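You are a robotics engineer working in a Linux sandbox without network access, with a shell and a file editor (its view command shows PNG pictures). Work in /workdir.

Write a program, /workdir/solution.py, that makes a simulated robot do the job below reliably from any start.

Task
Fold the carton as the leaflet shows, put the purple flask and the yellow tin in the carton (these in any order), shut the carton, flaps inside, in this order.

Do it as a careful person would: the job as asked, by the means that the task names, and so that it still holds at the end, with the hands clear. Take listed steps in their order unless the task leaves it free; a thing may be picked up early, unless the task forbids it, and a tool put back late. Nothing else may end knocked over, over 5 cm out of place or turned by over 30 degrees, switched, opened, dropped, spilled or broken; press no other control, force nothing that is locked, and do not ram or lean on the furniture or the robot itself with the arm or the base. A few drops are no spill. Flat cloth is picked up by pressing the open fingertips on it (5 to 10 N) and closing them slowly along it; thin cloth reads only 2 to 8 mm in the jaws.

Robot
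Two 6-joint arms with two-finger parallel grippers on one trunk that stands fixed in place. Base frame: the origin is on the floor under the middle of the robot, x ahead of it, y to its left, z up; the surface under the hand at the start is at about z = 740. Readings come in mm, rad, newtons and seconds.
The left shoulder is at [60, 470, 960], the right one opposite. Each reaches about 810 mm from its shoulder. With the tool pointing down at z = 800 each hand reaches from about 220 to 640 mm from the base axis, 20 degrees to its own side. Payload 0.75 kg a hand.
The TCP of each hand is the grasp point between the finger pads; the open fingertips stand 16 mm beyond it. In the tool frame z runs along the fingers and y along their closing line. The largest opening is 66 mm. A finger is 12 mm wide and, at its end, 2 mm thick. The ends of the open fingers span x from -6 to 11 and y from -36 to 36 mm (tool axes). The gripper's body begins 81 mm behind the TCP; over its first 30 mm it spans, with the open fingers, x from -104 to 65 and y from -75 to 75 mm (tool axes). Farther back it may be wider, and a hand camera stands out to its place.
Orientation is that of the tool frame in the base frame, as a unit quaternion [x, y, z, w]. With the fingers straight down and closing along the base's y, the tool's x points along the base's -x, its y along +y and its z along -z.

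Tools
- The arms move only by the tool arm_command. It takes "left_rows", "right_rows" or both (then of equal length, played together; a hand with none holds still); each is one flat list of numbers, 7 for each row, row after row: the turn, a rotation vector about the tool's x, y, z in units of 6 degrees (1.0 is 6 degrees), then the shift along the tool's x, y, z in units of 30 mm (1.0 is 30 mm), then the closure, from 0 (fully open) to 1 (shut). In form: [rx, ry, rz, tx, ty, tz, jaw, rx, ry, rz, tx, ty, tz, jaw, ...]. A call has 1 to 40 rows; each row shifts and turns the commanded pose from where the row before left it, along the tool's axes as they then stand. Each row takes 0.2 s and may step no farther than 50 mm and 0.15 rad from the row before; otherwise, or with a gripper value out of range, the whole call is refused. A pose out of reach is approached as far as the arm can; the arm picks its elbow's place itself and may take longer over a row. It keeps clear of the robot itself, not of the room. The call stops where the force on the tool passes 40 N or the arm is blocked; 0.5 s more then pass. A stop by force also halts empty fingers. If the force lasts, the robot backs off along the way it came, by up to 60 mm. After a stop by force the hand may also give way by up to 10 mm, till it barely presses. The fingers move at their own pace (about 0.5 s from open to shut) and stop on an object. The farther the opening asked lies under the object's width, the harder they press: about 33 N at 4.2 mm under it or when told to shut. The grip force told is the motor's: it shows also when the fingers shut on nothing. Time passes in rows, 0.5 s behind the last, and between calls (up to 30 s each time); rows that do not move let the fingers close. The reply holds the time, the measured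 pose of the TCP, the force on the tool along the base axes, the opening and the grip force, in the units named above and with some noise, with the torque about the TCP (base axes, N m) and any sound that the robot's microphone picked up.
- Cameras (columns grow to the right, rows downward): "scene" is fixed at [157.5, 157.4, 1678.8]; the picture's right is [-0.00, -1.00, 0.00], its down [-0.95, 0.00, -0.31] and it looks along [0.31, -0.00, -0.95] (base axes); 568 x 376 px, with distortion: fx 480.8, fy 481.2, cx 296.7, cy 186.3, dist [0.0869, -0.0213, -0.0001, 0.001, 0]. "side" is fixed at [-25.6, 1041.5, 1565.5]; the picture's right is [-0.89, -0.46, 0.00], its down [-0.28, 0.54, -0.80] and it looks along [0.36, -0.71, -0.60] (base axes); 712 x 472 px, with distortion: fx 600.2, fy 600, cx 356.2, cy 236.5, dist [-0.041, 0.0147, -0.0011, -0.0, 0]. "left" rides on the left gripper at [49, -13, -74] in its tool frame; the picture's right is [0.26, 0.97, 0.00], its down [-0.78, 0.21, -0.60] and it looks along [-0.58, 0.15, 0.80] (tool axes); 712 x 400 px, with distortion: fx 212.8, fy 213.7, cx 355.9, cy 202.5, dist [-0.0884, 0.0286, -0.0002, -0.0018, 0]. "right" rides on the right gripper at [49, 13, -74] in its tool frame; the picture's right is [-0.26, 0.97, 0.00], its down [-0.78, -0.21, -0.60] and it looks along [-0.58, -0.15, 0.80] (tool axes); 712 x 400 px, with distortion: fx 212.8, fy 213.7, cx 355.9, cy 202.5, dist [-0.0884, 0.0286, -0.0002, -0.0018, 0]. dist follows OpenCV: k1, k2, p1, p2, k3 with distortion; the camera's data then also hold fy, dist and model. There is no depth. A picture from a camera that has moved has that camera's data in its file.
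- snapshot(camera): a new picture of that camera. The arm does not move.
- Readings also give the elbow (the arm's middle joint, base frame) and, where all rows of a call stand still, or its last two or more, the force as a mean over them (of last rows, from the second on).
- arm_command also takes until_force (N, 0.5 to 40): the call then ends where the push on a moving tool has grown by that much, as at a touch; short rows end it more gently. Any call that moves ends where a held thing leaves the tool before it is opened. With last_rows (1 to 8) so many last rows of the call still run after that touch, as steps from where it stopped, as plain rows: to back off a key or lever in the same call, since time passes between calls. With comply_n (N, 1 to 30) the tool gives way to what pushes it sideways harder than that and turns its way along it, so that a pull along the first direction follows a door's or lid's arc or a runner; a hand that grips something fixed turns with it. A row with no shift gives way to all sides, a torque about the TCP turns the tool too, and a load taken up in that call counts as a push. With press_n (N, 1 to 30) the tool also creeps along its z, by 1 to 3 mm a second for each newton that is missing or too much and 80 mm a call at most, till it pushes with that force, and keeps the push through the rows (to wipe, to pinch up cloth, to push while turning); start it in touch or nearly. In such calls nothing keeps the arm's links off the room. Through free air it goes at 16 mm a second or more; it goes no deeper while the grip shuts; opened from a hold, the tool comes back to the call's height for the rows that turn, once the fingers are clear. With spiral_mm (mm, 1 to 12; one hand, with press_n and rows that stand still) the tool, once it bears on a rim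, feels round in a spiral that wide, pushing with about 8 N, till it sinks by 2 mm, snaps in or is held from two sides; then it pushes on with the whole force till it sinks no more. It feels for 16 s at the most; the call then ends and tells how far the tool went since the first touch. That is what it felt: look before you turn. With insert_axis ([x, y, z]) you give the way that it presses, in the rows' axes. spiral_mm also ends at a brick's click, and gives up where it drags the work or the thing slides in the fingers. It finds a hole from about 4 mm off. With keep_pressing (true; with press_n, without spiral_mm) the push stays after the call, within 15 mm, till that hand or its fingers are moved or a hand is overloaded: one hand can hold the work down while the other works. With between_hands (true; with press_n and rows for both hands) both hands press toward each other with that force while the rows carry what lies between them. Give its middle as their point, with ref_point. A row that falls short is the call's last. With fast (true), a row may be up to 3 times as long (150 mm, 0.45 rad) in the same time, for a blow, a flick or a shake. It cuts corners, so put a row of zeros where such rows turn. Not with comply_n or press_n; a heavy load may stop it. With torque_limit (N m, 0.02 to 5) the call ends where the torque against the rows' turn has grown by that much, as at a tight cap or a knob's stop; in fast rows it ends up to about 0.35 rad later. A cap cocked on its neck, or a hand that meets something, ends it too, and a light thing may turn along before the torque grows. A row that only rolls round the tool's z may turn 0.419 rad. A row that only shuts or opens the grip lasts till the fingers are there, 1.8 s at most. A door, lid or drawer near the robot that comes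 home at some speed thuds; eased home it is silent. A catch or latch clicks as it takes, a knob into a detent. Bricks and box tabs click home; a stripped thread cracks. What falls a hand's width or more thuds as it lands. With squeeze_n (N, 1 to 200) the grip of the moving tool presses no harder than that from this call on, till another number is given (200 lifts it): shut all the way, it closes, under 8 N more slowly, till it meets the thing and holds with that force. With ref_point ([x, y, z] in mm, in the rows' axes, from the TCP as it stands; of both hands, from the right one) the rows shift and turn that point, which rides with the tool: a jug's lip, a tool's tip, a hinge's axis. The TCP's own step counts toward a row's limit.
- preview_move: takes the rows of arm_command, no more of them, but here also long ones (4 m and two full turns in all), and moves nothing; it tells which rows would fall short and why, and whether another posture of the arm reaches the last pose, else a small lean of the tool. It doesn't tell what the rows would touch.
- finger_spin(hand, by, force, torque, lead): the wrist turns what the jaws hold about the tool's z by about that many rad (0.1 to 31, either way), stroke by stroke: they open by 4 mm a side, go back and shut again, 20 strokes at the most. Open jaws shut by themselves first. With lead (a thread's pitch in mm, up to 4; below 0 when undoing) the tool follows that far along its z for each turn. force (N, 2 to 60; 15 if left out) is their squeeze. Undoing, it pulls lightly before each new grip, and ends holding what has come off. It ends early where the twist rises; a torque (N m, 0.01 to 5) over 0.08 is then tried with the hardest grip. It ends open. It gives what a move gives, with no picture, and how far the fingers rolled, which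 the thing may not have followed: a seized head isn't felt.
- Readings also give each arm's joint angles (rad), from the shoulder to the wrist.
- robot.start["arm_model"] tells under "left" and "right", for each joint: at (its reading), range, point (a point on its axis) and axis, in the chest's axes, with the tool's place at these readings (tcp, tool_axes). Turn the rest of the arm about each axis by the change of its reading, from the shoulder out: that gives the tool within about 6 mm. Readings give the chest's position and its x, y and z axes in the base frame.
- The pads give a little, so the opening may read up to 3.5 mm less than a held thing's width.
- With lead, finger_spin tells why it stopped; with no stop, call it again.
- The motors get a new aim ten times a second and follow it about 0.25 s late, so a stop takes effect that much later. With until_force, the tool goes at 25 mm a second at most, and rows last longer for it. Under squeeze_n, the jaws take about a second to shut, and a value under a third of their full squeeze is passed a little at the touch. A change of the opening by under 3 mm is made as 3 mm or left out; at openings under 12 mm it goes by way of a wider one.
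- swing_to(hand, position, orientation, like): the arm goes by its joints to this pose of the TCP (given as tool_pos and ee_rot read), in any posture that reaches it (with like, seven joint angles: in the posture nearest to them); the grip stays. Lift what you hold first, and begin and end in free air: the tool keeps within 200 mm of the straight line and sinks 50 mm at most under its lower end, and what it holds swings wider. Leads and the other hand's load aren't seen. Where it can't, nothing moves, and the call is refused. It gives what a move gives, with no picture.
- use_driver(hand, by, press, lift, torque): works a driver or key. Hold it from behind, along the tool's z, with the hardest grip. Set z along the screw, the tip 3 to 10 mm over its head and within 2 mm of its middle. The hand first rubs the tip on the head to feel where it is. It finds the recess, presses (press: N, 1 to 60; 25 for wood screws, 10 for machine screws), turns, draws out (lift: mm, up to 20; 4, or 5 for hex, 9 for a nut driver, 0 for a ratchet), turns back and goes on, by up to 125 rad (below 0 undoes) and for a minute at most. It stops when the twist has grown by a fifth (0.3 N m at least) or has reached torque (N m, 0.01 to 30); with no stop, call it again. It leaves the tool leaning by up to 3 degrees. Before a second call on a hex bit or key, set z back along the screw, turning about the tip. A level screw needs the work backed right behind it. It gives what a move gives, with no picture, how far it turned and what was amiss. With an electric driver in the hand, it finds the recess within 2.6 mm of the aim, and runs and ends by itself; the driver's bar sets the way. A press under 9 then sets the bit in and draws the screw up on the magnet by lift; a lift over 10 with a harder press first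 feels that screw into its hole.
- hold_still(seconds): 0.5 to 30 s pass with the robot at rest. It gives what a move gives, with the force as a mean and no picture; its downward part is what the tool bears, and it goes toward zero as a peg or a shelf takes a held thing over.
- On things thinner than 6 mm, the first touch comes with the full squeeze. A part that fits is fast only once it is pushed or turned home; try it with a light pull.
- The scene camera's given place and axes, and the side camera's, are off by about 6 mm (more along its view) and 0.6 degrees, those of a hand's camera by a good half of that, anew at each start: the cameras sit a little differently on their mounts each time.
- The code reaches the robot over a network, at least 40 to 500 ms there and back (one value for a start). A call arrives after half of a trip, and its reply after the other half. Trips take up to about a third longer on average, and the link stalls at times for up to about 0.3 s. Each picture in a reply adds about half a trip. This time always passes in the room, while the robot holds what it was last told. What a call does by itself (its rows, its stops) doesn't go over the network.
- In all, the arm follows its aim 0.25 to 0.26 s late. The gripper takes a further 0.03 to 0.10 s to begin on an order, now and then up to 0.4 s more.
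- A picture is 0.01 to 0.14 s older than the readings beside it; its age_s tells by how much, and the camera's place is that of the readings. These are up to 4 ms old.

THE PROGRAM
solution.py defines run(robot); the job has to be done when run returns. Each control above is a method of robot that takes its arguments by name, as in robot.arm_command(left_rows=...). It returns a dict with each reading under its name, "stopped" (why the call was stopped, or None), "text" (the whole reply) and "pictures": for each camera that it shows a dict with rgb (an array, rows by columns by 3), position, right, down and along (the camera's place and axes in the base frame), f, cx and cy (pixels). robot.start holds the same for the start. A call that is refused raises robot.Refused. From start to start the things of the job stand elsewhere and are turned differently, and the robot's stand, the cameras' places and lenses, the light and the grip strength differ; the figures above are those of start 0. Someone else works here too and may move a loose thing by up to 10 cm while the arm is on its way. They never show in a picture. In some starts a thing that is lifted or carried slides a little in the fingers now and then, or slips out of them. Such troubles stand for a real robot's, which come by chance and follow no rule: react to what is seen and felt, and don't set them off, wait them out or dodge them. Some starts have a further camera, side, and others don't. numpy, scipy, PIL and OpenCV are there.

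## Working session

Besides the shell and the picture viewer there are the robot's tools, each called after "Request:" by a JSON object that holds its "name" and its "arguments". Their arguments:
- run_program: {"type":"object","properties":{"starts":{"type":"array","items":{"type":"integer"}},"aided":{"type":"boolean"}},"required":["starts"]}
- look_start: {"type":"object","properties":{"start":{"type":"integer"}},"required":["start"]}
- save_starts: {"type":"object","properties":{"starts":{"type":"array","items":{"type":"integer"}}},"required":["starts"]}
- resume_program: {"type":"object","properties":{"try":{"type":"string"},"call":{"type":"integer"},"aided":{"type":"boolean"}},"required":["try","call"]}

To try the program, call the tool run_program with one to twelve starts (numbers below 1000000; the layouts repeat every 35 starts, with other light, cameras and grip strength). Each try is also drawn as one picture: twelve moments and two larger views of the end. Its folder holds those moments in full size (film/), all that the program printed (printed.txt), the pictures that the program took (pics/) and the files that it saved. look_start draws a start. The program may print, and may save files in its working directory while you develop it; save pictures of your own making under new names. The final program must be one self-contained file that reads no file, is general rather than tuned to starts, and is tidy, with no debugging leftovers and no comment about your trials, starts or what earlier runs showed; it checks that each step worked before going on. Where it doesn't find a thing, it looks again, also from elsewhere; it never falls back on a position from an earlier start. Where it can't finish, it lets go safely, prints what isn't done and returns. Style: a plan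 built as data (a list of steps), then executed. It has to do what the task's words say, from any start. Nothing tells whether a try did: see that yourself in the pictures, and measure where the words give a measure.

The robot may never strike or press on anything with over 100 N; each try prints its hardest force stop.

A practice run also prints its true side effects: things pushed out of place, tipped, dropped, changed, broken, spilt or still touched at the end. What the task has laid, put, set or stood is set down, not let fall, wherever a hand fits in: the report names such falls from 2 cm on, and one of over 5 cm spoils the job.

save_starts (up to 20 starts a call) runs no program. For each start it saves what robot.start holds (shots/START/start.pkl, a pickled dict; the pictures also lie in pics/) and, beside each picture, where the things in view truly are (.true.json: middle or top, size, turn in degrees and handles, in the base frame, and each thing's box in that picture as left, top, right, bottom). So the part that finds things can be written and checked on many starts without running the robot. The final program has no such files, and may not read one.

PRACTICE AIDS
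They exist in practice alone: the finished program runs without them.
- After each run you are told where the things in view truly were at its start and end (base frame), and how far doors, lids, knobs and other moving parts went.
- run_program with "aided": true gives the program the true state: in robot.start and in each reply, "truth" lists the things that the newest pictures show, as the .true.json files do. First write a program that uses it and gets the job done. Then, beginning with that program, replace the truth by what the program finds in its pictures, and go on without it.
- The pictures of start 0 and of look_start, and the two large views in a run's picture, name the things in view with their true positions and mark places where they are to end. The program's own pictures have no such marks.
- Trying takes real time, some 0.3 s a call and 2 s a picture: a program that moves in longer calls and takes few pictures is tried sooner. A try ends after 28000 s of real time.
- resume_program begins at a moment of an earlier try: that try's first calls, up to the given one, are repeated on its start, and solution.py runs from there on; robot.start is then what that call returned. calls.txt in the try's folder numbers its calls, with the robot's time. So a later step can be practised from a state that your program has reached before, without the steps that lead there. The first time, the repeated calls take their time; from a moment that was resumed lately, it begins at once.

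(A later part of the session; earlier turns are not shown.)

```bash
cd /workdir; sed -n 1,270p src/7_*.py
```

```text
# ---------------------------------------------------------------- the job

# Where the carton may lie for some steps: how near to the robot, the areas that must be free (X from and to, Y from and
# to), and where wrists pass (the arm's side, 0 for the nearer one; X; Y; how far from its shoulder it may be there).
Station = namedtuple('Station', 'nearest areas wrists')
LID_AREAS = [(-70, 85, 0, 283), (-70, 110, 119, 245)]
FOR_FAR_SIDE = Station(295, LID_AREAS + [(-70, 122, -160, 120), (120, 150, -45, 45)], [(0, 109, 25, 555)])
FOR_EARS = Station(358, LID_AREAS + [(-70, 122, -160, 120), (-135, -70, -40, 40)],
                   [(0, 6, 25, 555), (1, 98, 172, 572), (-1, 98, -172, 572), (1, 0, 138, 555), (-1, 0, -138, 555)])
FOR_FRONT = Station(278, LID_AREAS + [(-70, 85, -175, 0), (-45, 45, -215, -175)], [(-1, 0, 2, 565), (1, 0, 66, 555)])
FOR_LID = Station(350, LID_AREAS + [(-70, 85, -80, 0), (-120, 135, 175, 215), (-45, 45, 283, 400)],
                  [(1, 96, 195, 555), (1, 30, 88, 570), (1, 130, 153, 566), (-1, 0, -4, 555)])

SIDES = {'far': 1, 'near': -1}
BACK = Crease('back', 74 * Y, Y, 38)
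GRIP = np.array([2.5, 0, 8])
WIDTH = {'yellow tin': 53, 'purple flask': 42}
BERTH = {'yellow tin': (-27, 27), 'purple flask': (30, 0)}

# Poses for calibration, by the left arm: the fingertips' place from the blank's middle, the lean, the camera's side.
POSES = [((0, 60, 140), X, 15, -X), ((-30, 90, 80), -Y, 35, -X), ((40, 40, 70), Y, 20, -X), ((60, 0, 90), X - Y, 30, Y - X),
         ((10, -40, 70), -Y, 38, Y), ((50, 70, 80), X, 20, Y), ((-30, 20, 110), -X, 10, Y), ((-10, 110, 90), X, 0, -X),
         ((-30, 60, 90), X, 0, -Y), ((50, 10, 70), X, 25, -Y), ((0, 100, 70), -Y, 18, -Y)]


def on_lid(back, slope, reach, inward=0.0):
    """A point by the lid, that far from its crease, when the back wall and the lid make these angles with the table."""
    along, across = BACK.axes(slope)
    return BACK.point + Z * HALF + BACK.width * BACK.axes(back)[0] + reach * along + inward * across


def on_flap(back, slope, flap, reach, inward=0.0):
    along, across = BACK.axes(slope + flap)
    return on_lid(back, slope, 138) + reach * along + inward * across


class Job(Hands):
    """The steps. Each takes the work as it finds it, and raises Trouble unless it sees that it has done its part."""

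    def survey(self):
        self.rig.anchor()
        self.find(self.eyes.carton, self.eyes.tin, self.eyes.flask)

    def calibrate(self):
        """Learns from pictures of the blank where the hands and the cameras really are."""
        eyes, sightings = self.eyes, []

        def from_above():
            view = eyes.fixed_view()
            return view, fit(view, eyes.carton, self.frame, np.zeros((6, 6)), np.array([20, 20, 3]), steps=(1, 1, .5, .5))

        before = from_above()[1].frame
        for arm in self.rig.arms:
            mirror = np.array([1, arm.side, 1])
            for place, toward, tilt, camera in POSES:
                R, P = attitude(toward * mirror, tilt, camera * mirror), self.frame(0, 50, 0) + place * mirror
                P[0] = np.clip(P[0], 290, 440)
                while arm.stretch(P, R) > 560:
                    P += [-2, arm.side * 4, 0]
                if arm.posture(P - R @ TIP, R) is not None:
                    arm.swing(P, R)
                    arm.wait(2)
                    sightings.append(eyes.sight(arm))
            self.park(arm)
            expect(sum(1 for s in sightings if s and s.arm is arm) > 4, f'the {arm.name} camera sees too little of the blank')
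        view, after = from_above()
        expect(max(before.off(after.frame)) < 2, 'the blank has been moved')
        eyes.carton.frame = calibrate(self.rig.arms, [s for s in sightings if s], self.frame)
        eyes.twist = eyes.twist + fit(view, eyes.carton, self.frame, np.diag([8] * 3 + [.012] * 3), np.zeros(3)).twist

    def site(self, station, now):
        """The best place for the carton at a station, or the present one if that will do."""
        room = self.eyes.room
        cost = np.maximum(station.nearest - room.x, 0.0)
        for side, dx, dy, reach in station.wrists:
            own = side or np.where(room.y > 0, 1, -1)
            x, y = self.left.chain.point[1, :2]
            cost += np.maximum(np.hypot(room.x + dx - x, room.y + (dy if side else own * dy) - own * y) - reach, 0)
        own = Map((-152, 156), (-400, 404), room.pitch)
        stencil = own.cover(station.areas, Frame(0, 0)).astype(np.float32) * room.pitch ** 2 / 200
        cost += cv2.filter2D(1.0 - self.eyes.free, -1, stencil, borderType=cv2.BORDER_REPLICATE)
        ease = cv2.GaussianBlur(cost, (0, 0), 1.6) + .02 * room.x + .004 * np.hypot(room.x - now.x, room.y - now.y)
        best = np.unravel_index(ease.argmin(), room.size)
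        if abs(now.yaw) < 3 and sample(cost, room.cells(now.origin[None]))[0] < cost[best] + 4:
            return now
        return Frame(float(room.x[best]), float(room.y[best]))

    def work_zone(self, stations):
        """The room that the carton and the fingers will take up at these stations and between them."""
        room, carton, frame = self.eyes.room, self.eyes.carton, self.frame
        zone = np.zeros(room.size, bool)
        for station in stations:
            target = self.site(station, frame)
            zone |= room.cover(station.areas, target)
            for share in np.linspace(0, 1, 8):
                zone |= carton.draw(room.cells(frame.toward(target, share)(carton.shape()[:2])), room.size) > 0
            frame = target
        return zone

    def make_room(self, *stations):
        """Sets the tin and the flask aside where they are in the way."""
        eyes = self.eyes
        for _ in range(4):
            eyes.chart(self.find(eyes.carton, eyes.tin, eyes.flask))
            zone = self.work_zone(stations)
            clear = eyes.room.clearance(zone)
            gaps = {item: sample(clear, eyes.room.cells(item.frame(item.shape()[0]))).min() for item in (eyes.tin, eyes.flask)}
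            item = min(gaps, key=gaps.get)
            if gaps[item] > 6:
                return
            self.set_aside(item, zone)
        raise Trouble(f'the {item.name} stays in the way')

    def set_aside(self, item, zone):
        """Carries a thing to the nearest free spot from which the same hand can later take it to the carton."""
        room, other = self.eyes.room, self.eyes.flask if item is self.eyes.tin else self.eyes.tin
        taken = other.draw(room.cells(other.frame(other.shape()[:2])), room.size)
        clear = np.minimum(room.clearance(zone | ~self.eyes.free), room.clearance(taken > 0) - 20)
        if item is self.eyes.flask:
            clear = cv2.erode(clear, np.ones((1, 70 // room.pitch)))
        spots = {}
        for arm in self.rig.arms:
            stretch = arm.stretch(room.points(), attitude(-arm.side * Y, 24, arm.side * Y))
            cost = np.maximum(WIDTH[item.name] / 2 + 18 - clear, 0) + np.maximum(stretch - 560, 0) + np.maximum(300 - room.x, 0)
            cost += .02 * np.hypot(room.x - item.frame.x, room.y - item.frame.y)
            spots[arm] = room.points(13).reshape(-1, 3)[cost.argmin()], 3 * cost.min()
        arm, tilt = self.pick_up(item, spots, 48)
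        passed = np.linspace(item.frame.origin, spots[arm][0]) - other.frame.origin
        height = 10 if np.linalg.norm(passed, axis=1).min() > 120 else 34
        self.carry(arm, tilt, item, [arm.wish() + height * Z, spots[arm][0] + height * Z, spots[arm][0]])

    def grasps(self, item, targets, steepest):
        """The ways (arm, heading, tilt) to take a thing and to set it down at that arm's target, the easiest first."""
        other, found = self.eyes.flask if item is self.eyes.tin else self.eyes.tin, []
        P, rim = item.frame(0, 0, 13), other.frame(other.shape()[1])
        skews = [(turn, 0) for turn in range(0, 360, 15)] if item is self.eyes.tin else [
            (end + skew, abs(skew)) for end in (0, 180) for skew in (0, -11, 11, -22, 22)]
        for arm, (target, cost) in targets.items():
            for turn, skew in skews:
                way = rot(Z, item.frame.yaw + turn) @ Y
                for tilt in range(12, steepest + 1, 6):
                    R, there = attitude(way, tilt, -way), attitude(-arm.side * Y, tilt, arm.side * Y)
                    low = [P + 40 * R[:, 1], P - 40 * R[:, 1]] + [P - 105 * way] * (tilt > 30)
                    crowded = min(np.linalg.norm((rim - point)[:, :2], axis=1).min() for point in low) < 18
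                    if max(arm.stretch(P, R), np.max(arm.stretch(target, there))) < 572:
                        found.append((cost + tilt + 1.5 * skew + 60 * crowded + 8 * arm.side * way[1], arm, way, tilt, R))
        return ((arm, way, tilt) for _, arm, way, tilt, R in sorted(found, key=lambda grasp: grasp[0])
                if arm.posture(P - R @ GRIP, R) is not None)

    def pick_up(self, item, targets, steepest):
        """Takes hold of a thing after a look from close by; gives the arm and the hand's tilt."""
        arm, way, tilt = next(self.grasps(item, targets, steepest), (None,) * 3)
        expect(arm, f'the {item.name} is out of reach')
        R, planned = attitude(way, tilt, -way), item.frame
        arm.swing(planned(0, 0, 130) - 50 * way, R, GRIP)
        arm.to(planned(0, 0, 13) - 75 * R[:, 2])
        arm.wait(2)
        expect(self.eyes.spot(self.eyes.hand_view(arm), item, planned, 110), f'the {item.name} has gone')
        shift, turn = planned.off(item.frame)
        expect(shift < 20 and (item is self.eyes.tin or turn < 15), f'the {item.name} has been moved')
        R = R if item is self.eyes.tin else rot(Z, item.frame.yaw - planned.yaw) @ R
        arm.to(item.frame(0, 0, 13) - 40 * R[:, 2], R)
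        arm.to(item.frame(0, 0, 13), step=8)
        arm.wait(1)
        arm.to(gap=WIDTH[item.name], rows=4)
        arm.clench = 0
        arm.wait(3)
        self.rig.play()
        expect(abs(arm.opening - WIDTH[item.name] + 1) < 5, f'the {item.name} is not in the fingers')
        return arm, tilt

    def carry(self, arm, tilt, item, path):
        """Takes the held thing along a path, turning it along the carton on the second leg, and sets it down."""
        start = arm.wish()
        try:
            arm.to(path[0], step=8)
            arm.to(path[1], attitude(-arm.side * Y, tilt, arm.side * Y))
            for P in path[2:-1]:
                arm.to(P)
            arm.to(path[-1] + 6 * Z, step=10)
            arm.to(path[-1], force=-2 * Z, step=3)
            self.rig.play(carrying=True)
            expect(arm.opening > WIDTH[item.name] - 6, f'the {item.name} has slipped out')
        except Trouble:
            self.rig.anchor()
            if arm.opening > WIDTH[item.name] - 6:
                self.rise(arm, 13 + 46)
                arm.to(start + 46 * Z)
                arm.to(start, step=8)
                self.rig.play(carrying=True)
            raise
        arm.clench = OPENING
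        arm.to(gap=WIDTH[item.name] + 9, rows=3)
        arm.wait(2)
        self.rise(arm, 70)
        self.park(arm)

    def slide(self, station):
        """Slides and turns the carton to a station, under the fingertips of both hands."""
        walled = self.angles['front'] > 45
        for _ in range(4):
            goal, spots = self.site(station, self.frame), {}
            if goal is self.frame:
                return
            for arm, y in ((self.left, 200), (self.right, 20 if walled else -135)):
                spots[arm] = np.clip(360 - (self.frame(0, y, 0) + goal(0, y, 0))[0] / 2, -55, 55) * (not walled), y
                self.hold(arm, spots[arm], tilt=26 if walled else 34, gap=12, press=10)
            start = before = self.frame
            shift, turn = start.off(goal)
            for share in np.linspace(0, 1, int(shift / 6 + turn / 2) + 3)[1:]:
                after = start.toward(goal, share)
                for arm, spot in spots.items():
                    arm.to(after(*spot, THICK), force=2.5 * unit(after(*spot, 0) - before(*spot, 0)) - 10 * Z)
                self.rig.align()
                before = after
            for arm in spots:
                arm.wait(2)
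                self.rise(arm, 120)
            self.eyes.carton.frame = goal
            self.find(self.eyes.carton)
        raise Trouble('the carton does not slide to its place')

    def shortfall(self, outcome):
        """Looks at the creases that a step has to bend, and names those that rest short of their angle."""
        angles = self.inspect(outcome.spot, outcome.names, outcome.camera)
        return ', '.join(f'the {name} rests at {angle:.0f} degrees'
                         for name, angle in zip(outcome.names, angles) if angle < outcome.least)

    def fold_side(self, where):
        s, arm = SIDES[where], self.nearer(self.frame.origin)
        c, camera = Crease(where + ' side', np.array([81.5 * s, 25 * arm.side, 0]), s * X, 38), -arm.side * Y
        self.park(arm)
        self.hold(self.other(arm), (-20 * s, -25 * arm.side))
        self.lift_edge(arm, c, camera)
        self.overbend(arm, c, self.open_hand(c, camera), 143)
        self.angles.update({f'{where} {end} ear': -6 for end in ('front', 'back')})
        self.park(arm)

    def fold_ears(self, end):
        arm, names = self.left if end == 'back' else self.right, [f'{where} {end} ear' for where in SIDES]
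        self.park(arm)
        self.hold(self.other(arm), (0, -5 * arm.side), tilt=40, gap=54)
        for name, s in zip(names, SIDES.values()):
            if self.angles[name] < 75:
                self.turn_ear(arm, s, 153 + 6 * (self.angles[name] > 45))
                self.angles[name] = 87
        self.park(arm)

    def curl_front(self):
        """Bends the inner wall and the strip that will be the front wall's top."""
        arm, c = self.right, Crease('top', -112 * Y, -Y, 42, 3.2)
        self.park(self.left)
        self.lift_edge(arm, c, -X, 45)
        hand = self.shut_hand(arm, c, -X)
        self.hold(self.left, (0, -78), gap=30)
        self.overbend(arm, c, hand, 120)
        self.park(arm, self.left)

    def astride(self, tilt, gap, way=-1):
        """The right hand's pose for the front wall, with the outer finger or the inner one as its point."""
        R = self.frame.R @ attitude(Y, tilt, -X)
        return R, fingertip(R, way * self.frame.R[:, 1], gap), gap

    def close_front(self):
        """Raises the front wall with one finger while the other rolls the inner wall over the ears."""
        arm, wall, hand = self.right, Crease('front', -74 * Y, -Y, 38), self.astride
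        self.hold(self.left, (0, 40), gap=18)
        arm.swing(self.frame(0, -175, 110), *hand(40, OPENING))
```

```bash
cd /workdir; sed -n 270,520p src/7_*.py; cat src/8_*.py; cat dev/kit.py
```

```text
        arm.swing(self.frame(0, -175, 110), *hand(40, OPENING))
        arm.to(self.frame(0, -165, 45))
        arm.wait(2)
        self.eyes.look(arm)
        f, self.rig.clicks = self.frame, 0
        arm.to(f(0, -130, 10), *hand(40, OPENING))
        arm.to(f(0, -120, 1), step=4)
        arm.to(f(0, -107, 1), force=f.R @ [0, 2, 0], step=4)
        for angle in range(20, 93, 8):
            depth = np.interp(angle, [20, 46], [12, 0])
            P = wall.outside(angle, np.interp(angle, [20, 46], [38, 26])) + depth * np.array([0, sin(44), -cos(44)])
            arm.to(f(P), *hand(np.interp(angle, [40, 92], [40, 58]), OPENING), force=f.R @ wall.axes(angle)[1] * angle / 15, step=5)
        arm.to(f(0, -75.4, 28), *hand(58, 44), rows=3)
        self.rig.play(squeeze_n=14)
        for height, tilt, gap, push, down in ((28, 44, 37, 5, 2), (28, 26, 31, 3, 7), (27, 10, 29, 3, 9), (22, 0, 29, 3, 9),
                                              (14, -3, 29, 4, 7), (6, -3, 29, 4, 5), (6, -3, 20, 3, 1)):
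            arm.to(f(0, -75.4 + min(tilt, 0) * .5, height), *hand(tilt, gap), force=f.R @ [0, push, -down], rows=4)
            self.rig.play(squeeze_n=200)
        self.seat_tabs()

    def seat_tabs(self):
        """Squeezes the inner wall's foot outward with a fingertip till the tabs drop, and lets the wall go."""
        arm, f = self.right, self.frame
        for tilt in (-9, -13, -6):
            for gap in (17, 14, 11, 8, 11, 14):
                arm.clench = gap
                arm.to(f(0, -65.7, 6), *self.astride(tilt, max(gap, 12), 1), force=f.R @ [0, -2, -3], rows=2)
                arm.wait(4)
                self.rig.play()
            if self.rig.clicks >= 2:
                break
        arm.clench = OPENING
        for gap in (20, 30):
            arm.to(f(0, -79.5, 7), *self.astride(-6, gap), force=[0, 0, 0], rows=3)
        arm.to(f(0, -85, 14))
        arm.to(f(0, -90, 70))
        self.angles.update(front=89, top=82, inner=96)
        self.park(arm, self.left)

    def press_front(self):
        arm = self.right
        arm.swing(self.frame(0, -69, 100), self.frame.R @ attitude(Y, 10, -Y), TIP, 60)
        arm.wait(2)
        self.eyes.look(arm)
        arm.to(self.frame(0, -69, 48))
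        arm.to(self.frame(0, -69, 42), step=3)
        for force in (5, 10):
            arm.to(force=-force * Z)
            arm.wait(3)
        self.park(arm)
        self.rig.play()

    def lock_front(self):
        """Presses the tabs home into their slots; unless they have clicked, they are seated once more."""
        self.press_front()
        if self.rig.clicks < 2:
            self.hold(self.left, (0, 40), gap=18)
            self.right.swing(self.frame(0, -81, 100), *self.astride(-3, 34))
            self.right.wait(2)
            self.eyes.look(self.right)
            self.right.to(self.frame(0, -81, 6), step=10)
            self.right.to(self.frame(0, -77, 6), *self.astride(-3, 20), rows=4)
            self.seat_tabs()
            self.press_front()
        expect(self.rig.clicks >= 2, 'the tabs have not clicked home')

    def fold_wings(self):
        arm, names = self.left, [where + ' wing' for where in SIDES]
        self.park(arm)
        self.hold(self.right, (0, 130), gap=30)
        for name, s in zip(names, SIDES.values()):
            if self.angles[name] < 86:
                c = Crease(name, np.array([77 * s, 195, 0]), s * X, 29.5)
                self.lift_edge(arm, c, -Y)
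                self.overbend(arm, c, self.open_hand(c, -Y), 159)
                self.angles[name] = 98
                arm.to(self.frame(100 * s, 270, 80))
        self.park(arm)

    def fold_flap(self):
        arm, c = self.left, Crease('flap', 250 * Y, Y, 30, 5)
        self.hold(self.right, (0, 130), gap=30)
        self.lift_edge(arm, c, -X)
        self.overbend(arm, c, self.shut_hand(arm, c, -X), 88)
        self.park(arm)

    def loosen_back(self):
        """Pulls the lid up by its flap, so that it stays off the table for a finger to get under it."""
        arm, flap = self.left, self.angles['flap']

        def pose(back, slope, reach=25):
            return self.frame(on_flap(back, slope, flap, reach)), self.frame.R @ attitude(-Y, 90 - flap - slope, -X)

        self.hold(self.right, (0, 0), gap=50)
        slope = self.angles['back'] + self.angles['lid']
        arm.swing(*pose(slope, slope, 110), [2.5, 0, 0], 26)
        arm.to(*pose(slope, slope, 65))
        arm.wait(2)
        self.eyes.look(arm)
        arm.to(*pose(slope, slope), step=10)
        arm.to(gap=0)
        arm.wait(4)
        self.rig.play()
        for slope in np.arange(slope + 4, 61, 4):
            arm.to(*pose(.8 * slope, slope), force=self.frame.R @ BACK.axes(slope)[0] * np.interp(slope, [0, 20], [2, 5]), step=10)
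        self.rig.pause(3)
        for slope in range(56, 27, -4):
            arm.to(*pose(.95 * slope, slope), force=[0, 0, 0], step=10)
        arm.wait(2)
        self.rig.play()
        arm.to(gap=36)
        arm.wait(3)
        self.rig.play()
        arm.to(*pose(.95 * slope, slope, 75))
        self.angles['back'] = 19
        self.park(arm)

    def stowed(self, item):
        x, y, _ = abs(self.frame.local(item.frame(item.shape()[0]))).max(0)
        return x < 73 and y < 63

    def stow(self, name):
        """Carries a thing over the far wall and sets it on the carton's floor."""
        item = self.eyes.tin if name == 'yellow tin' else self.eyes.flask

        def paths():
            return {arm: (self.frame([(130, 65 * arm.side, 46), (*BERTH[name], 46), (*BERTH[name], THICK)]) + 13 * Z, 0)
                    for arm in self.rig.arms}

        self.eyes.chart(self.find(self.eyes.carton, item))
        if not self.stowed(item):
            if not any(self.grasps(item, paths(), 24)):
                self.set_aside(item, self.work_zone([FOR_LID]))
                self.find(item)
            self.eyes.look(self.hover((0, 0)))
            self.park(*self.rig.arms)
            arm, tilt = self.pick_up(item, paths(), 24)
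            self.carry(arm, tilt, item, [arm.wish() + 36 * Z, *paths()[arm][0]])
        arm = self.hover((0, 0))
        seen = self.eyes.spot(self.eyes.look(arm), item, self.frame, 70)
        self.park(arm)
        expect(seen and self.stowed(item), f'the {name} does not lie on the floor of the carton')

    def raise_lid(self):
        """The right hand holds the near wall while the left one pushes the lid over, nearly down."""
        left, right = self.rig.arms

        def pinch(back):
            R = self.frame.R @ attitude(Y, 42, -Y)
            return self.frame(-81.5, -22, 20) - back * R[:, 2], R

        right.swing(*pinch(130), TIP, 24)
        right.to(*pinch(55))
        right.wait(2)
        self.eyes.look(right)
        right.to(*pinch(0), step=8)
        right.wait(2)
        self.rig.play()
        right.to(gap=0)
        right.wait(4)
        right.to(force=-6 * Z)
        left.swing(self.frame(0, 320, 140), self.frame.R @ attitude(-Y, 46, -X), TIP, 0)
        f = self.frame
        left.to(f(0, 305, 70))
        left.to(f(0, 285, 20))
        self.rig.play()
        for slope in range(14, 147, 6):
            lag = max(67 - slope, 0)
            left.to(f(on_lid(min(.85 * slope, 90), slope, 138 - 18 * cos(lag), -HALF - 2 - 18 * sin(lag))), step=14)
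        self.rig.pause(4)
        right.to(force=[0, 0, 0])
        right.wait(1)
        self.rig.play()
        right.to(gap=24)
        right.wait(3)
        self.rig.play()
        right.to(*pinch(70), step=12)
        right.to(f(-60, -160, 70))
        self.rig.align()
        for slope in (152, 158, 162):
            left.to(f(on_lid(90, slope, 110, -HALF - 2)), force=-2 * Z, step=5)
        self.angles.update(back=90, lid=72)

    def tuck_flap(self):
        """The right hand bends the flap in and presses the lid down, the left one backing the carton."""
        left, right = self.rig.arms

        def hand(tilt, way):
            R = self.frame.R @ attitude(Y, tilt, -X)
            return R, fingertip(R, way * self.frame.R[:, 1], 24), 24

        right.swing(self.frame(0, -140, 95), *hand(42, -1))
        right.wait(2)
        self.eyes.look(right, 'back')
        f, P = self.frame, on_flap(90, 162, self.angles['flap'], 19, -HALF)
        right.to(f(P + [0, -10, 20]), *hand(42, -1))
        right.to(f(P), step=4)
        right.wait(2)
        self.rig.align()
        left.to(force=[0, 0, 0])
        for y, z in ((0, 110), (95, 75), (88, 32)):
            left.to(f(0, y, z))
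        left.to(f(0, 75.4, 32), step=3)
        left.wait(2)
        self.rig.play()
        for flap in (58, 66, 74, 82, 90, 98, 102):
            push = (flap - 52) * .07
            right.to(f(on_flap(90, 162, flap, 19, -HALF)), force=f.R @ [0, push, -1], step=4)
            left.to(force=f.R @ [0, -push, 0])
            self.rig.align()
        self.rig.play()
        for slope in (164, 166, 168, 170):
            right.to(f(on_flap(90, slope, 102, 19, -HALF)), step=3)
        self.rig.play()
        for slope, tilt in ((172, 30), (174, 20), (176, 10), (178, 5), (180, 0)):
            right.to(f(on_lid(90, slope, 124, -HALF)), *hand(tilt, 1), force=[0, 0, -2 - (slope - 172) * .7], step=3)
            left.to(force=[0, 0, 0])
            self.rig.align()
        self.rig.pause(3)
        left.to(f(0, 100, 40))
        self.angles.update(back=88, lid=92, flap=88)
        self.park(left, right)

    def shut(self):
        self.raise_lid()
        self.tuck_flap()
        self.rig.pause(4)

    def let_go(self):
        """Frees both hands, wherever they are, and takes them away."""
        self.rig.anchor()
        for arm in self.rig.arms:
            arm.clench = OPENING
            arm.to(gap=min(arm.opening + 10, OPENING), rows=4)
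        self.rig.play(squeeze_n=200)
        self.rig.align()
        for arm in self.rig.arms:
            self.rise(arm, 120)
        self.park(*self.rig.arms)
        self.rig.play()


# ---------------------------------------------------------------- the plan

Step = namedtuple('Step', 'name action arguments outcome', defaults=((), None))

# The creases that must rest at the least angle after a step, and from where they are seen: over a spot, the camera on a side.
Outcome = namedtuple('Outcome', 'names least spot camera', defaults=(None,))

PLAN = [
    Step('find the blank, the tin and the flask', Job.survey),
    Step('calibrate the hands and cameras', Job.calibrate),
    Step('make room for folding', Job.make_room, (FOR_FAR_SIDE, FOR_EARS, FOR_FRONT, FOR_LID)),
    Step('slide the blank to where its far side is in reach', Job.slide, (FOR_FAR_SIDE,)),
    Step('fold up the far side', Job.fold_side, ('far',), Outcome(['far side'], 75, (0, 0))),
    Step('slide the carton to where its near side is in reach', Job.slide, (FOR_EARS,)),
    Step('fold up the near side', Job.fold_side, ('near',), Outcome(['near side'], 75, (0, 0))),
    Step('turn in the back ears', Job.fold_ears, ('back',), Outcome(['far back ear', 'near back ear'], 75, (0, 71))),
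    Step('turn in the front ears', Job.fold_ears, ('front',), Outcome(['far front ear', 'near front ear'], 75, (0, -71))),
    Step('slide the carton to where its front is in reach', Job.slide, (FOR_FRONT,)),
    Step('bend the inner wall', Job.curl_front, (), Outcome(['top'], 45, (0, -110), -X)),
    Step('raise the front wall and roll it over the ears', Job.close_front, (), Outcome(['front'], 78, (0, -60), -X)),
    Step('lock the tabs', Job.lock_front),
    Step('make room for the lid', Job.make_room, (FOR_LID,)),
    Step('slide the carton to where its lid is in reach', Job.slide, (FOR_LID,)),
    Step("fold the lid's wings", Job.fold_wings, (), Outcome(['far wing', 'near wing'], 86, (0, 190))),
    Step("fold the lid's flap", Job.fold_flap, (), Outcome(['flap'], 38, (0, 230), -X)),
    Step('loosen the back crease', Job.loosen_back, (), Outcome(['back'], 12, (0, 120), -X)),
    Step('put the yellow tin in the carton', Job.stow, ('yellow tin',)),
    Step('put the purple flask in the carton', Job.stow, ('purple flask',)),
    Step('shut the carton, flaps inside', Job.shut, (), Outcome(['lid'], 85, (0, -20))),
]
TRIES = 4


def attempt(job, step):
    """Does a step and checks it; after trouble it frees the hands, looks at the work anew and tries again."""
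    for tried in range(TRIES):
        try:
            job.eyes.confirmed = tried > 1
            if tried:
                job.let_go()
                job.find(job.eyes.carton)
            if not (tried and step.outcome) or job.shortfall(step.outcome):
                step.action(job, *step.arguments)
                shortfall = step.outcome and job.shortfall(step.outcome)
                expect(not shortfall, shortfall)
            job.rig.play()
            return True
        except (Trouble, job.rig.robot.Refused) as trouble:
            print(f'Trouble with "{step.name}": {trouble}')
    return False


def run(robot):
    job = Job(robot)
    for done, step in enumerate(PLAN):
        if not attempt(job, step):
            attempt(job, Step('let go', Job.let_go))
            print('Not done:', '; '.join(step.name for step in PLAN[done:]))
            return
    print('The carton is folded, filled and shut.')


# ================================================================ development only
import pickle, glob, time, traceback, os
if RESUME and '_' not in RESUME[0]: RESUME = (RESUME[0] + '_' + os.getcwd().split('_')[-1], RESUME[1])
NAMES = {'right side': 'far side', 'left side': 'near side', 'right front ear': 'far front ear', 'left front ear': 'near front ear', 'right back ear': 'far back ear', 'left back ear': 'near back ear', 'front wall': 'front', 'wall top': 'top', 'inner wall': 'inner', 'back wall': 'back', 'lid': 'lid', 'right lid wing': 'far wing', 'left lid wing': 'near wing', 'lid flap': 'flap'}
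def ab(n): return ''.join(w[0] for w in n.split()[:-1]) + n.split()[-1]
def fmt(v, d=1): return '(' + ' '.join('%.*f' % (d, x) for x in v) + ')'
def ff(f): return '(%.1f %.1f %.1f)' % (f.x, f.y, f.yaw)
LOG = open('log.txt', 'w', buffering=1)
def log(*a): print(SPY.n, '%.0fs' % SPY.clock, *a, file=LOG)
class Spy:
    def __init__(s, robot):
        s.robot, s.n, s.truth, s.Refused, s.start, s.peak, s.clock, s.shown, s.views = robot, 0, {}, robot.Refused, robot.start, 0, 0, {}, []
        s.note(robot.start)
    def note(s, r):
        for t in r.get('truth') or []: s.truth[NAMES.get(t['name'][7:], t['name'])] = dict(t, n=s.n)
    def __getattr__(s, name):
        def call(**kw):
            try: r = getattr(s.robot, name)(**kw)
            except s.Refused as e: s.n += 1; log('   ! refused', name, str(e)[:200]); raise
            s.n += 1; s.note(r)
            if name == 'snapshot': s.picture = r['pictures'][kw['camera']]; s.camera = kw['camera']
            else:
                s.clock = r['clock']; s.peak = max(s.peak, *[np.linalg.norm(r[h + '_wrist_force']) for h in HANDS])
                for l in r.get('text', '').split('\n'):
                    if l and not l.startswith(('left_', 'right_', 'chest', 'clock', 'stops so far')) and 'joints allow' not in l: log('   !', name, l[:200])
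            return r
        return call
    def frame(s, name='carton'):
        t = s.truth.get(name); return t and Frame(*t['centre'][:2], t['yaw'])
    def changes(s):
        out = []
        for k, t in s.truth.items():
            v = (t['now'],) if k in NAMES.values() else (*t['centre'], t['yaw'], t['tilt']) if k in ('carton', 'yellow tin', 'purple flask') else None
            if v and np.abs(np.array(v) - s.shown.get(k, 0)).max() > 1.5: s.shown[k] = np.array(v); out.append(ab(k) + '=' + ','.join('%.0f' % x for x in v))
        return ' '.join(out)
def felt(a):
    _, R, J, _ = a.chain.forward(a.q); J = (J[:3] + np.cross(J[3:].T, R @ a.tip).T) / 1000; d = np.array([.3, .7, .5, .15, .2, .1])
    return np.linalg.lstsq(J.T / d[:, None], (STIFF * (a.aim - a.q) + a.load) / d, rcond=None)[0]
def wrap(cls, name):
    def deco(fn):
        old = getattr(cls, name); setattr(cls, name, lambda *a, **k: fn(old, *a, **k))
    return deco
@wrap(Rig, 'play')
def _(old, rig, **k):
    moving = [a for a in rig.arms if a.rows]
    try: old(rig, **k)
    finally:
        f = JOB.frame or Frame(0, 0); s = ''
        for a in moving:
            p, R, _ = a.pose(a.q); P = p + R @ (a.tip * [1, a.opening / max(a.gap, 1), 1])
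            if P[2] < TABLE + 200: s += f"{a.name[0]}{fmt(f.local(P), 0)} e{fmt((P - a.wish()) @ f.R, 0)} F{fmt(felt(a) @ f.R, 0)} o{a.opening:.1f}/{min(a.gap, a.clench):.0f} "
        c = SPY.changes()
        if (s or c) and STEP != 1: log(' ', s, c, 'PEAK%.0f' % SPY.peak * int(SPY.peak > 30)); SPY.peak = 0
@wrap(Rig, 'pause')
def _(old, rig, t):
    old(rig, t); log('  held', SPY.changes())
def note_view(eyes, view, arm=None):
    SPY.views.append(dict(n=SPY.n, step=STEP, camera=SPY.camera, picture={k: v for k, v in SPY.picture.items() if k != 'rgb'}, pose=(view.p, view.R), q=arm and arm.q, offset=arm and arm.offset, mount=arm and arm.mount, opening=arm and arm.opening,
        frames={t.name: t.frame and (t.frame.x, t.frame.y, t.frame.yaw) for t in (eyes.carton, eyes.tin, eyes.flask)}, angles=dict(eyes.carton.angles), truth=dict(SPY.truth), measured=[]))
    return view
@wrap(Eyes, 'hand_view')
def _(old, eyes, arm): return note_view(eyes, old(eyes, arm), arm)
@wrap(Eyes, 'fixed_view')
def _(old, eyes, *a): return note_view(eyes, old(eyes, *a))
def against(thing):
    t = SPY.frame(thing.name); f = thing.frame
    if t and thing.name == 'purple flask': t = Frame(*t(0, -12, 0)[:2], t.yaw)
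    return ff(f) + (' err' + fmt((f.x - t.x, f.y - t.y, wrapped(f.yaw - t.yaw) * (thing.name != 'yellow tin'))) if t else '')
@wrap(Eyes, 'follow')
def _(old, eyes, view, doubt, unsure=(), **k):
    r = old(eyes, view, doubt, unsure, **k); SPY.views[-1].update(unsure=unsure, fit=r and dict(frame=(r.frame.x, r.frame.y, r.frame.yaw), twist=r.twist))
    log('  look', SPY.camera, against(eyes.carton), r and f'{r.agreed}/{r.denied} tw{fmt(r.twist[:3])}'); return r
@wrap(Eyes, 'spot')
def _(old, eyes, view, thing, *a):
    r = old(eyes, view, thing, *a); log('  spot', SPY.camera, thing.name, against(thing) if r else 'NOT SEEN'); return r
@wrap(Eyes, 'sight')
def _(old, eyes, arm):
    r = old(eyes, arm)
    if not r: log('  no sighting')
    return r
@wrap(Eyes, 'measure')
def _(old, eyes, view, name, **k):
    r = old(eyes, view, name, **k); t = SPY.truth.get(name); SPY.views[-1]['measured'].append(name)
    log('  measure', name, r, t and ('true %.0f' % t['now'] + '?' * (t['n'] != SPY.n)))
    if TRUE_ANGLES and t: r = eyes.carton.angles[name] = t['now']
    return r
_calibrate = calibrate
def calibrate(arms, sightings, guess):
    f = _calibrate(arms, sightings, guess); log('  calibrated', ff(f), ff(SPY.frame()), *[fmt(np.degrees(a.offset)) + fmt(a.mount[0] - a.given_mount[0]) for a in arms]); return f
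def checkpoint(job, k):
    e = job.eyes; SPY.views and pickle.dump(SPY.views, open('views.pkl', 'wb'))
    pickle.dump(dict(n=SPY.n, truth=SPY.truth, arms=[{k: v for k, v in a.__dict__.items() if k != 'chain'} for a in job.rig.arms], twist=e.twist, free=e.free, angles=e.carton.angles, clicks=job.rig.clicks,
        frames=[t.frame and (t.frame.x, t.frame.y, t.frame.yaw) for t in (e.carton, e.tin, e.flask)]), open(f'state{k}.pkl', 'wb'))
def restore(job, folder, k):
    st = pickle.load(open(f'{folder}/state{k}.pkl', 'rb')); e = job.eyes; SPY.n, SPY.truth = st['n'], st['truth']
    for a, d in zip(job.rig.arms, st['arms']): a.__dict__.update(d)
    e.twist, e.free, job.rig.clicks = st['twist'], st['free'], st['clicks']; e.carton.angles.update(st['angles'])
    for t, f in zip((e.carton, e.tin, e.flask), st['frames']): t.frame = f and Frame(*f)
_print = print
def print(*a, **k):
    if 'file' not in k: log('  >>', *a)
    _print(*a, **k)
def run(robot):
    global SPY, JOB, STEP
    SPY = Spy(robot); first = 0
    if RESUME: SPY.start = pickle.load(open(f'/workdir/runs/{RESUME[0]}/start.pkl', 'rb'))
    pickle.dump(SPY.start, open('start.pkl', 'wb'))
    JOB = job = Job(SPY)
    if RESUME: restore(job, '/workdir/runs/' + RESUME[0], RESUME[1]); first = RESUME[1]
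    if type(robot).__name__ == 'Mock': robot.attach(globals())
    try:
        for STEP, step in list(enumerate(PLAN))[first:LAST + 1]:
            checkpoint(job, STEP); log('STEP', STEP, step.name)
            if not attempt(job, step): print('FAILED', STEP, step.name); break
        else: STEP += 1; checkpoint(job, STEP); print('ok to', STEP)
        if type(robot).__name__ != 'Mock': job.park(*job.rig.arms); job.eyes.fixed_view()
        SPY.shown = {}; print('END', SPY.changes())
    except Exception: log(traceback.format_exc()); raise
    finally: pickle.dump(SPY.views, open('views.pkl', 'wb'))
```

```bash
cd /workdir; for k in 2 5 8 9; do echo "=== $k"; awk '/STEP 15 /,/STEP 16 /' runs/069_start$k/log.txt | cut -c1-150; done
```

```text
=== 2
215 733s STEP 15 fold the lid's wings
216 739s   r(-1 128 47) e(-1 -2 -3) F(2 4 -0) o29.5/30   
217 739s   look right (359.4 -30.4 0.3) err(-0.6 -4.4 -0.7) 105/0 tw(0.1 -0.6 -1.0)
218 748s   l(113 193 24) e(0 -2 -1) F(-1 1 1) o65.9/66 r(-0 130 2) e(-0 -0 -1) F(-2 -4 -16) o29.5/30   
219 748s   look left (359.3 -29.5 0.6) err(0.3 -3.5 0.6) 84/0 tw(-1.0 0.2 -0.6)
220 753s   l(106 196 -1) e(-1 1 -1) F(-3 -0 -18) o64.4/63   
221 754s   l(105 196 -1) e(-1 1 -1) F(-4 0 -16) o60.5/60   
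222 756s   l(104 197 -1) e(-2 2 -1) F(-3 -0 -17) o57.2/56   
223 758s   l(104 197 -0) e(-2 2 -0) F(-1 -2 -19) o57.2/53   
224 763s   l(47 197 2) e(-3 2 -1) F(-2 -2 -24) o47.2/47  fwing=4 
225 766s   l(111 195 18) e(-1 0 -1) F(1 -0 -0) o65.9/66   
226 768s   l(114 194 25) e(1 -1 0) F(-1 1 0) o65.9/66   
227 768s   look left (359.1 -29.2 1.3) err(-0.9 -3.2 0.3) 82/0 tw(-0.9 0.2 -0.6)
228 773s   l(106 195 -1) e(-1 0 -1) F(-5 1 -15) o64.1/63   
229 775s   l(106 196 -1) e(-1 1 -1) F(-4 0 -17) o61.2/60   
230 776s   l(105 196 -1) e(-1 1 -1) F(-4 0 -17) o58.0/56   
231 778s   l(105 196 -0) e(-1 1 -0) F(-2 -1 -18) o57.6/53   
232 783s   l(47 196 3) e(-2 1 -0) F(-7 -0 -20) o55.1/48  fwing=34 
233 786s   l(109 197 17) e(-2 2 -2) F(2 -1 0) o64.4/66  fwing=14 
234 788s   l(111 194 24) e(-2 -1 -1) F(-1 1 2) o64.4/66   
235 788s   look left (359.1 -28.7 2.1) err(-0.9 -2.7 0.1) 84/0 tw(-1.2 0.2 -0.6)
236 797s   l(55 194 7) e(-3 -1 -3) F(-4 4 -1) o64.8/66 r(1 128 2) e(-3 -0 -1) F(3 -1 -18) o30.2/30  carton=362,-26,742,3,0 fwing=171 
237 803s   held 
238 807s   l(85 195 69) e(-1 -0 -1) F(-0 -0 1) o64.4/66 r(1 128 2) e(-3 -1 -1) F(1 0 -19) o30.2/30  fwing=102 
239 812s   l(-112 195 24) e(1 0 -1) F(-0 1 2) o64.4/66   
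240 812s   look left (360.0 -30.6 2.3) err(-2.0 -4.6 -0.7) 55/0 tw(0.1 -0.1 0.2)
241 817s   l(-109 195 -0) e(-2 0 -0) F(5 -0 -19) o65.2/63   
242 818s   l(-109 195 0) e(-2 0 0) F(5 -1 -19) o60.5/60   
243 820s   l(-109 195 -0) e(-2 0 -0) F(5 0 -17) o58.0/56   
244 822s   l(-106 195 1) e(0 0 1) F(3 -1 -20) o55.4/53  nwing=2 
245 823s   l(-106 195 1) e(0 0 1) F(2 -1 -20) o55.1/50   
246 828s   l(-50 195 3) e(1 -0 -0) F(4 2 -15) o46.1/45   
247 832s   l(-113 194 19) e(-2 -1 1) F(1 0 0) o65.5/66   
248 834s   l(-112 193 24) e(0 -2 -1) F(-1 2 3) o65.9/66   
249 834s   look left (360.1 -31.7 2.3) err(-0.9 -4.7 -0.7) 55/0 tw(0.3 -0.2 0.2)
250 839s   l(-108 194 -0) e(-1 -1 -0) F(5 0 -18) o63.7/63   
251 840s   l(-108 195 -0) e(-1 -0 -0) F(4 -0 -18) o61.2/60   
252 842s   l(-107 195 -0) e(-0 -0 -0) F(4 1 -16) o56.9/56   
253 843s   l(-106 195 0) e(0 -0 0) F(2 1 -16) o56.2/53   
254 849s   l(-50 195 3) e(0 0 -0) F(3 2 -14) o44.6/46  nwing=3 
255 852s   l(-112 195 19) e(-0 0 0) F(0 -0 0) o65.9/66   
256 854s   l(-112 193 25) e(0 -2 -0) F(0 1 -0) o65.9/66   
257 854s   look left (359.6 -32.1 2.1) err(-1.4 -5.1 -0.9) 57/0 tw(0.6 -0.4 0.4)
258 859s   l(-109 194 -0) e(-3 -1 -0) F(5 1 -17) o63.7/63   
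259 860s   l(-109 194 -0) e(-3 -1 -0) F(6 1 -18) o60.5/60   
260 862s   l(-107 194 -0) e(-1 -1 -0) F(4 1 -17) o56.5/56   
261 864s   l(-106 194 0) e(1 -1 0) F(3 0 -18) o55.1/53   
262 865s   l(-105 194 1) e(1 -1 1) F(1 -0 -17) o54.7/50  nwing=5 
263 870s   l(-50 194 3) e(1 -1 -0) F(6 1 -18) o51.8/45  nwing=36 
264 874s   l(-113 194 19) e(-2 -1 0) F(1 1 1) o65.5/66  nwing=15 
265 876s   l(-111 193 23) e(1 -2 -2) F(-2 3 6) o65.9/66   
266 876s   look left (359.9 -32.4 2.1) err(-1.1 -5.4 -0.9) 52/0 tw(0.4 -0.5 0.6)
267 884s   l(-58 194 9) e(-0 -1 -1) F(1 4 -0) o65.9/66 r(0 129 2) e(-3 -3 -1) F(0 6 -22) o29.9/30  carton=361,-28,742,3,0 nwing=163 
268 890s   held nwing=168
269 895s   l(-87 194 68) e(-2 -1 -2) F(0 3 4) o65.9/66 r(0 130 2) e(-3 -2 -1) F(3 6 -22) o29.9/30  nwing=99 
271 911s   l(0 188 134) e(0 -2 -1) F(-0 1 0) o65.9/66  carton=363,-27,742,3,0 
272 911s   look left (362.4 -32.9 2.3) err(-0.6 -5.9 -0.7) 221/0 tw(0.2 -0.4 0.8)
272 911s   measure far wing 102.0 true 102
272 911s   measure near wing 97.5 true 99
273 915s STEP 16 fold the lid's flap
=== 5
217 709s STEP 15 fold the lid's wings
218 715s   r(-2 129 46) e(-2 -1 -4) F(-0 -2 2) o30.0/30   
219 715s   look right (358.6 -18.5 -1.4) err(3.6 -6.5 -0.4) 105/1 tw(-0.5 -0.3 -1.2)
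220 724s   l(113 194 26) e(0 -1 1) F(2 -1 -3) o65.6/66 r(-2 130 2) e(-2 0 -0) F(-1 -4 -17) o30.0/30   
221 724s   look left (357.9 -17.1 -0.7) err(3.9 -4.1 0.3) 85/0 tw(-1.1 0.1 -0.8)
222 728s   l(106 195 -0) e(-0 0 -0) F(-2 -1 -20) o64.3/63   
223 730s   l(106 196 0) e(-1 1 0) F(-3 -0 -18) o60.4/60   
224 731s   l(105 196 -0) e(-1 1 -0) F(-2 -1 -19) o57.4/56   
225 732s   l(105 196 0) e(-2 1 0) F(1 -3 -23) o57.1/53   
226 737s   l(47 197 3) e(-3 2 0) F(-6 -1 -20) o54.7/47  fwing=31 
227 740s   l(111 195 18) e(-0 -0 -1) F(-0 -0 -0) o63.7/66  fwing=12 
228 742s   l(113 195 26) e(0 0 1) F(1 -1 -3) o63.7/66   
229 742s   look left (357.5 -17.2 0.0) err(3.5 -4.2 0.0) 83/0 tw(-0.9 0.2 -0.5)
230 750s   l(54 194 9) e(-4 -1 -2) F(-0 -0 -8) o64.0/66 r(0 129 2) e(-4 0 -0) F(3 -2 -18) o30.1/30  carton=355,-13,742,1,0 fwing=168 
231 756s   held fwing=172
232 760s   l(85 196 69) e(0 1 -1) F(-0 -1 -0) o63.7/66 r(0 129 2) e(-4 0 -0) F(2 2 -20) o30.1/30  fwing=101 
233 765s   l(-111 194 26) e(2 -1 1) F(0 -1 -3) o63.7/66   
234 765s   look left (357.4 -18.4 0.1) err(2.4 -5.4 -0.9) 54/0 tw(0.2 -0.1 -0.0)
235 769s   l(-106 195 0) e(0 0 0) F(3 0 -16) o63.9/63   
236 771s   l(-106 195 0) e(0 0 0) F(3 -0 -17) o61.2/60   
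237 772s   l(-106 195 0) e(0 0 0) F(3 -0 -17) o58.1/56   
238 773s   l(-106 195 1) e(1 0 1) F(2 -1 -20) o57.7/53  nwing=2 
239 778s   l(-48 195 3) e(1 0 0) F(6 1 -18) o55.3/48  nwing=31 PEAK31
240 782s   l(-111 195 19) e(0 0 1) F(0 -1 -4) o66.0/66  nwing=12 
241 784s   l(-112 194 26) e(1 -1 1) F(1 -1 -5) o66.0/66   
242 784s   look left (357.1 -18.9 0.0) err(2.1 -5.9 -1.0) 55/0 tw(0.4 -0.3 0.2)
243 792s   l(-55 195 11) e(3 -0 1) F(-0 1 -4) o66.0/66 r(0 129 2) e(-5 -1 -1) F(-0 4 -22) o30.1/30  nwing=162 
244 797s   held nwing=165
245 802s   l(-85 195 70) e(0 -0 -0) F(0 -0 -1) o66.0/66 r(0 129 2) e(-5 -1 -1) F(3 6 -22) o30.1/30  nwing=97 
247 818s   l(-1 189 136) e(-1 -1 1) F(1 -0 -1) o66.0/66   
248 818s   look left (359.7 -20.7 0.0) err(3.7 -7.7 -1.0) 229/0 tw(-0.0 -0.3 0.9)
248 818s   measure far wing 102.0 true 101
248 818s   measure near wing 96.0 true 97
249 823s STEP 16 fold the lid's flap
=== 8
217 745s STEP 15 fold the lid's wings
218 751s   r(-1 131 53) e(-1 1 3) F(-0 -1 -1) o29.9/30   
219 751s   look right (362.0 -18.3 -0.0) err(1.0 -4.3 -0.0) 90/1 tw(-0.2 -0.4 -0.9)
220 759s   l(113 193 25) e(1 -2 0) F(-1 2 1) o65.5/66 r(-3 127 2) e(-3 -3 -1) F(1 1 -19) o29.9/30  carton=360,-17,742,0,0 
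221 759s   look left (361.6 -18.5 0.4) err(1.6 -1.5 0.4) 60/0 tw(-0.6 0.4 -1.3)
222 764s   l(106 194 -0) e(-0 -1 -0) F(-4 1 -16) o64.4/63   
223 765s   l(105 195 -0) e(-1 -0 -0) F(-5 1 -16) o61.2/60   
224 766s   l(104 195 -0) e(-2 0 -0) F(-3 0 -17) o58.0/56   
225 768s   l(104 195 0) e(-2 0 0) F(-1 -1 -19) o58.0/53   
226 773s   l(46 196 3) e(-3 1 -0) F(-3 -1 -23) o47.8/48  fwing=5 
227 776s   l(109 195 17) e(-2 0 -1) F(3 -1 -2) o66.1/66   
228 778s   l(112 195 26) e(-0 -0 1) F(-1 1 1) o66.1/66   
229 778s   look left (361.0 -19.1 1.0) err(2.0 -1.1 0.0) 56/0 tw(-0.5 0.4 -1.0)
230 782s   l(106 195 -0) e(-0 -0 -0) F(-5 1 -15) o64.4/63   
231 784s   l(106 196 -0) e(-1 1 -0) F(-4 1 -16) o61.5/60   
232 785s   l(104 196 -0) e(-2 1 -0) F(-4 0 -16) o58.0/56  carton=360,-17,742,2,0 
233 787s   l(104 196 0) e(-2 1 0) F(-1 -1 -20) o57.7/53   
234 792s   l(46 197 3) e(-3 2 -0) F(-6 -1 -21) o54.8/48  fwing=36 
235 795s   l(111 197 18) e(-0 2 -1) F(-0 -0 1) o66.1/66  fwing=15 
236 797s   l(114 194 25) e(1 -1 -0) F(-1 1 1) o66.1/66   
237 797s   look left (360.5 -18.6 1.8) err(0.5 -1.6 -0.2) 59/0 tw(-0.8 0.3 -1.2)
238 805s   l(55 195 7) e(-4 -0 -3) F(-2 2 -3) o66.1/66 r(-1 128 2) e(-6 -3 -1) F(7 5 -21) o30.4/30  carton=363,-16,742,4,0 fwing=171 
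239 811s   held 
240 815s   l(86 196 69) e(1 1 -1) F(-0 -1 0) o66.1/66 r(-1 127 2) e(-6 -3 -1) F(4 6 -22) o30.4/30  fwing=101 
241 820s   l(-112 196 24) e(1 1 -1) F(-2 1 5) o66.1/66   
242 820s   look left (360.6 -19.0 2.3) err(-2.4 -3.0 -1.7) 35/0 tw(0.2 -0.5 0.6)
243 824s   l(-105 196 -2) e(2 1 -2) F(0 0 -12) o65.5/63   
244 830s   l(-39 196 4) e(2 1 1) F(8 -2 -23) o62.9/56  nwing=32 top=85 PEAK33
245 833s   l(-112 196 19) e(-1 1 0) F(1 -1 -1) o65.8/66  nwing=12 
246 835s   l(-111 196 25) e(1 1 -0) F(-1 0 2) o65.8/66   
247 835s   look left (361.0 -19.5 2.3) err(-2.0 -2.5 -1.7) 31/0 tw(0.4 -0.7 1.0)
248 843s   l(-56 195 9) e(2 -0 -1) F(1 1 -4) o65.8/66 r(1 127 2) e(-6 -4 -1) F(1 6 -23) o30.2/30  nwing=166 
249 848s   held nwing=170
250 853s   l(-85 195 70) e(0 -0 -0) F(0 -1 -1) o65.8/66 r(1 128 2) e(-5 -3 -1) F(6 11 -24) o30.2/30  nwing=100 
252 868s   l(3 188 138) e(3 -2 3) F(1 -2 -6) o65.8/66  carton=365,-16,742,3,0 
253 868s   look left (364.4 -20.1 2.6) err(-0.6 -4.1 -0.4) 83/0 tw(-0.2 -0.5 0.7)
253 868s   measure far wing 100.5 true 101
253 868s   measure near wing 99.0 true 100
254 872s STEP 16 fold the lid's flap
=== 9
206 650s STEP 15 fold the lid's wings
207 656s   r(-1 131 51) e(-1 1 1) F(0 0 0) o29.7/30   
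208 656s   look right (359.6 -19.9 -0.7) err(-7.4 -2.9 0.3) 106/1 tw(-0.2 -0.3 -0.6)
209 664s   l(112 194 25) e(-0 -1 0) F(0 0 -0) o66.0/66 r(-1 129 2) e(-1 -1 -0) F(1 2 -21) o29.7/30   
210 664s   look left (359.9 -19.2 -0.2) err(-7.1 -1.2 -0.2) 80/0 tw(-1.1 -0.0 -0.3)
211 668s   l(106 195 -1) e(-0 0 -1) F(-4 0 -17) o64.5/63  carton=367,-19,742,0,0 
212 670s   l(105 196 -1) e(-2 1 -1) F(-3 -1 -17) o60.3/60   
213 671s   l(104 197 -1) e(-2 2 -1) F(-3 -1 -17) o57.6/56   
214 672s   l(104 197 -1) e(-2 2 -1) F(1 -3 -21) o57.6/53   
215 678s   l(45 197 2) e(-4 2 -1) F(-5 -2 -21) o55.2/48  fwing=30 
216 680s   l(111 196 18) e(-1 1 -1) F(1 -1 -1) o65.7/66  fwing=11 
217 682s   l(114 194 25) e(1 -1 0) F(0 -0 -1) o65.7/66   
218 682s   look left (360.0 -19.1 0.7) err(-7.0 -1.1 -0.3) 65/0 tw(-0.7 -0.2 -0.1)
219 690s   l(55 195 8) e(-4 0 -2) F(-1 1 -5) o66.0/66 r(-1 128 2) e(-4 -1 -1) F(7 7 -23) o30.0/30  carton=369,-18,742,2,0 fwing=168 
220 696s   held fwing=172
221 700s   l(86 195 71) e(1 0 1) F(1 -1 -2) o65.7/66 r(-1 129 2) e(-4 -1 -1) F(4 6 -22) o30.0/30  fwing=100 
222 704s   l(-112 196 23) e(1 1 -2) F(-2 1 5) o65.7/66   
223 704s   look left (360.4 -19.4 1.3) err(-8.6 -1.4 -0.7) 55/0 tw(0.0 -0.4 0.1)
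224 708s   l(-111 199 -3) e(-5 4 -3) F(5 -1 -14) o66.0/63   
225 713s   l(-45 198 2) e(-4 3 -1) F(8 -2 -20) o55.2/56  nwing=2 
226 716s   l(-110 194 19) e(1 -1 0) F(0 -1 -2) o64.5/66   
227 718s   l(-111 195 25) e(2 0 -0) F(-1 0 2) o64.5/66   
228 718s   look left (360.7 -19.4 1.2) err(-8.3 -1.4 -0.8) 54/0 tw(0.2 -0.2 -0.1)
229 722s   l(-107 196 -1) e(-1 1 -1) F(3 0 -15) o64.8/63   
230 723s   l(-107 196 -1) e(-1 1 -1) F(4 0 -16) o60.3/60   
231 725s   l(-106 196 -1) e(1 1 -1) F(2 -0 -15) o57.0/56   
232 726s   l(-105 196 -1) e(1 1 -1) F(1 -1 -15) o56.7/53   
233 731s   l(-49 196 2) e(1 1 -1) F(7 -1 -20) o53.7/47  nwing=33 
234 734s   l(-108 194 19) e(3 -1 -0) F(-1 -0 -1) o63.9/66  nwing=12 
235 736s   l(-111 194 25) e(1 -1 0) F(-1 2 2) o63.9/66   
236 736s   look left (361.6 -20.1 1.1) err(-7.4 -1.1 0.1) 53/0 tw(-0.0 -0.1 -0.3)
237 744s   l(-55 193 10) e(3 -2 -0) F(1 3 -3) o63.9/66 r(-1 128 2) e(-3 -2 -1) F(1 7 -24) o30.0/30  nwing=160 
238 750s   held nwing=163
239 754s   l(-84 195 71) e(2 -0 1) F(1 -2 -3) o63.9/66 r(-1 128 2) e(-3 -2 -1) F(4 8 -24) o30.0/30  nwing=95 
241 769s   l(0 187 135) e(0 -3 -0) F(-1 2 1) o63.9/66   
242 769s   look left (363.3 -22.2 1.1) err(-6.7 -3.2 0.1) 223/0 tw(0.2 -0.1 0.7)
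242 769s   measure far wing 100.5 true 100
242 769s   measure near wing 94.5 true 95
243 773s STEP 16 fold the lid's flap
```

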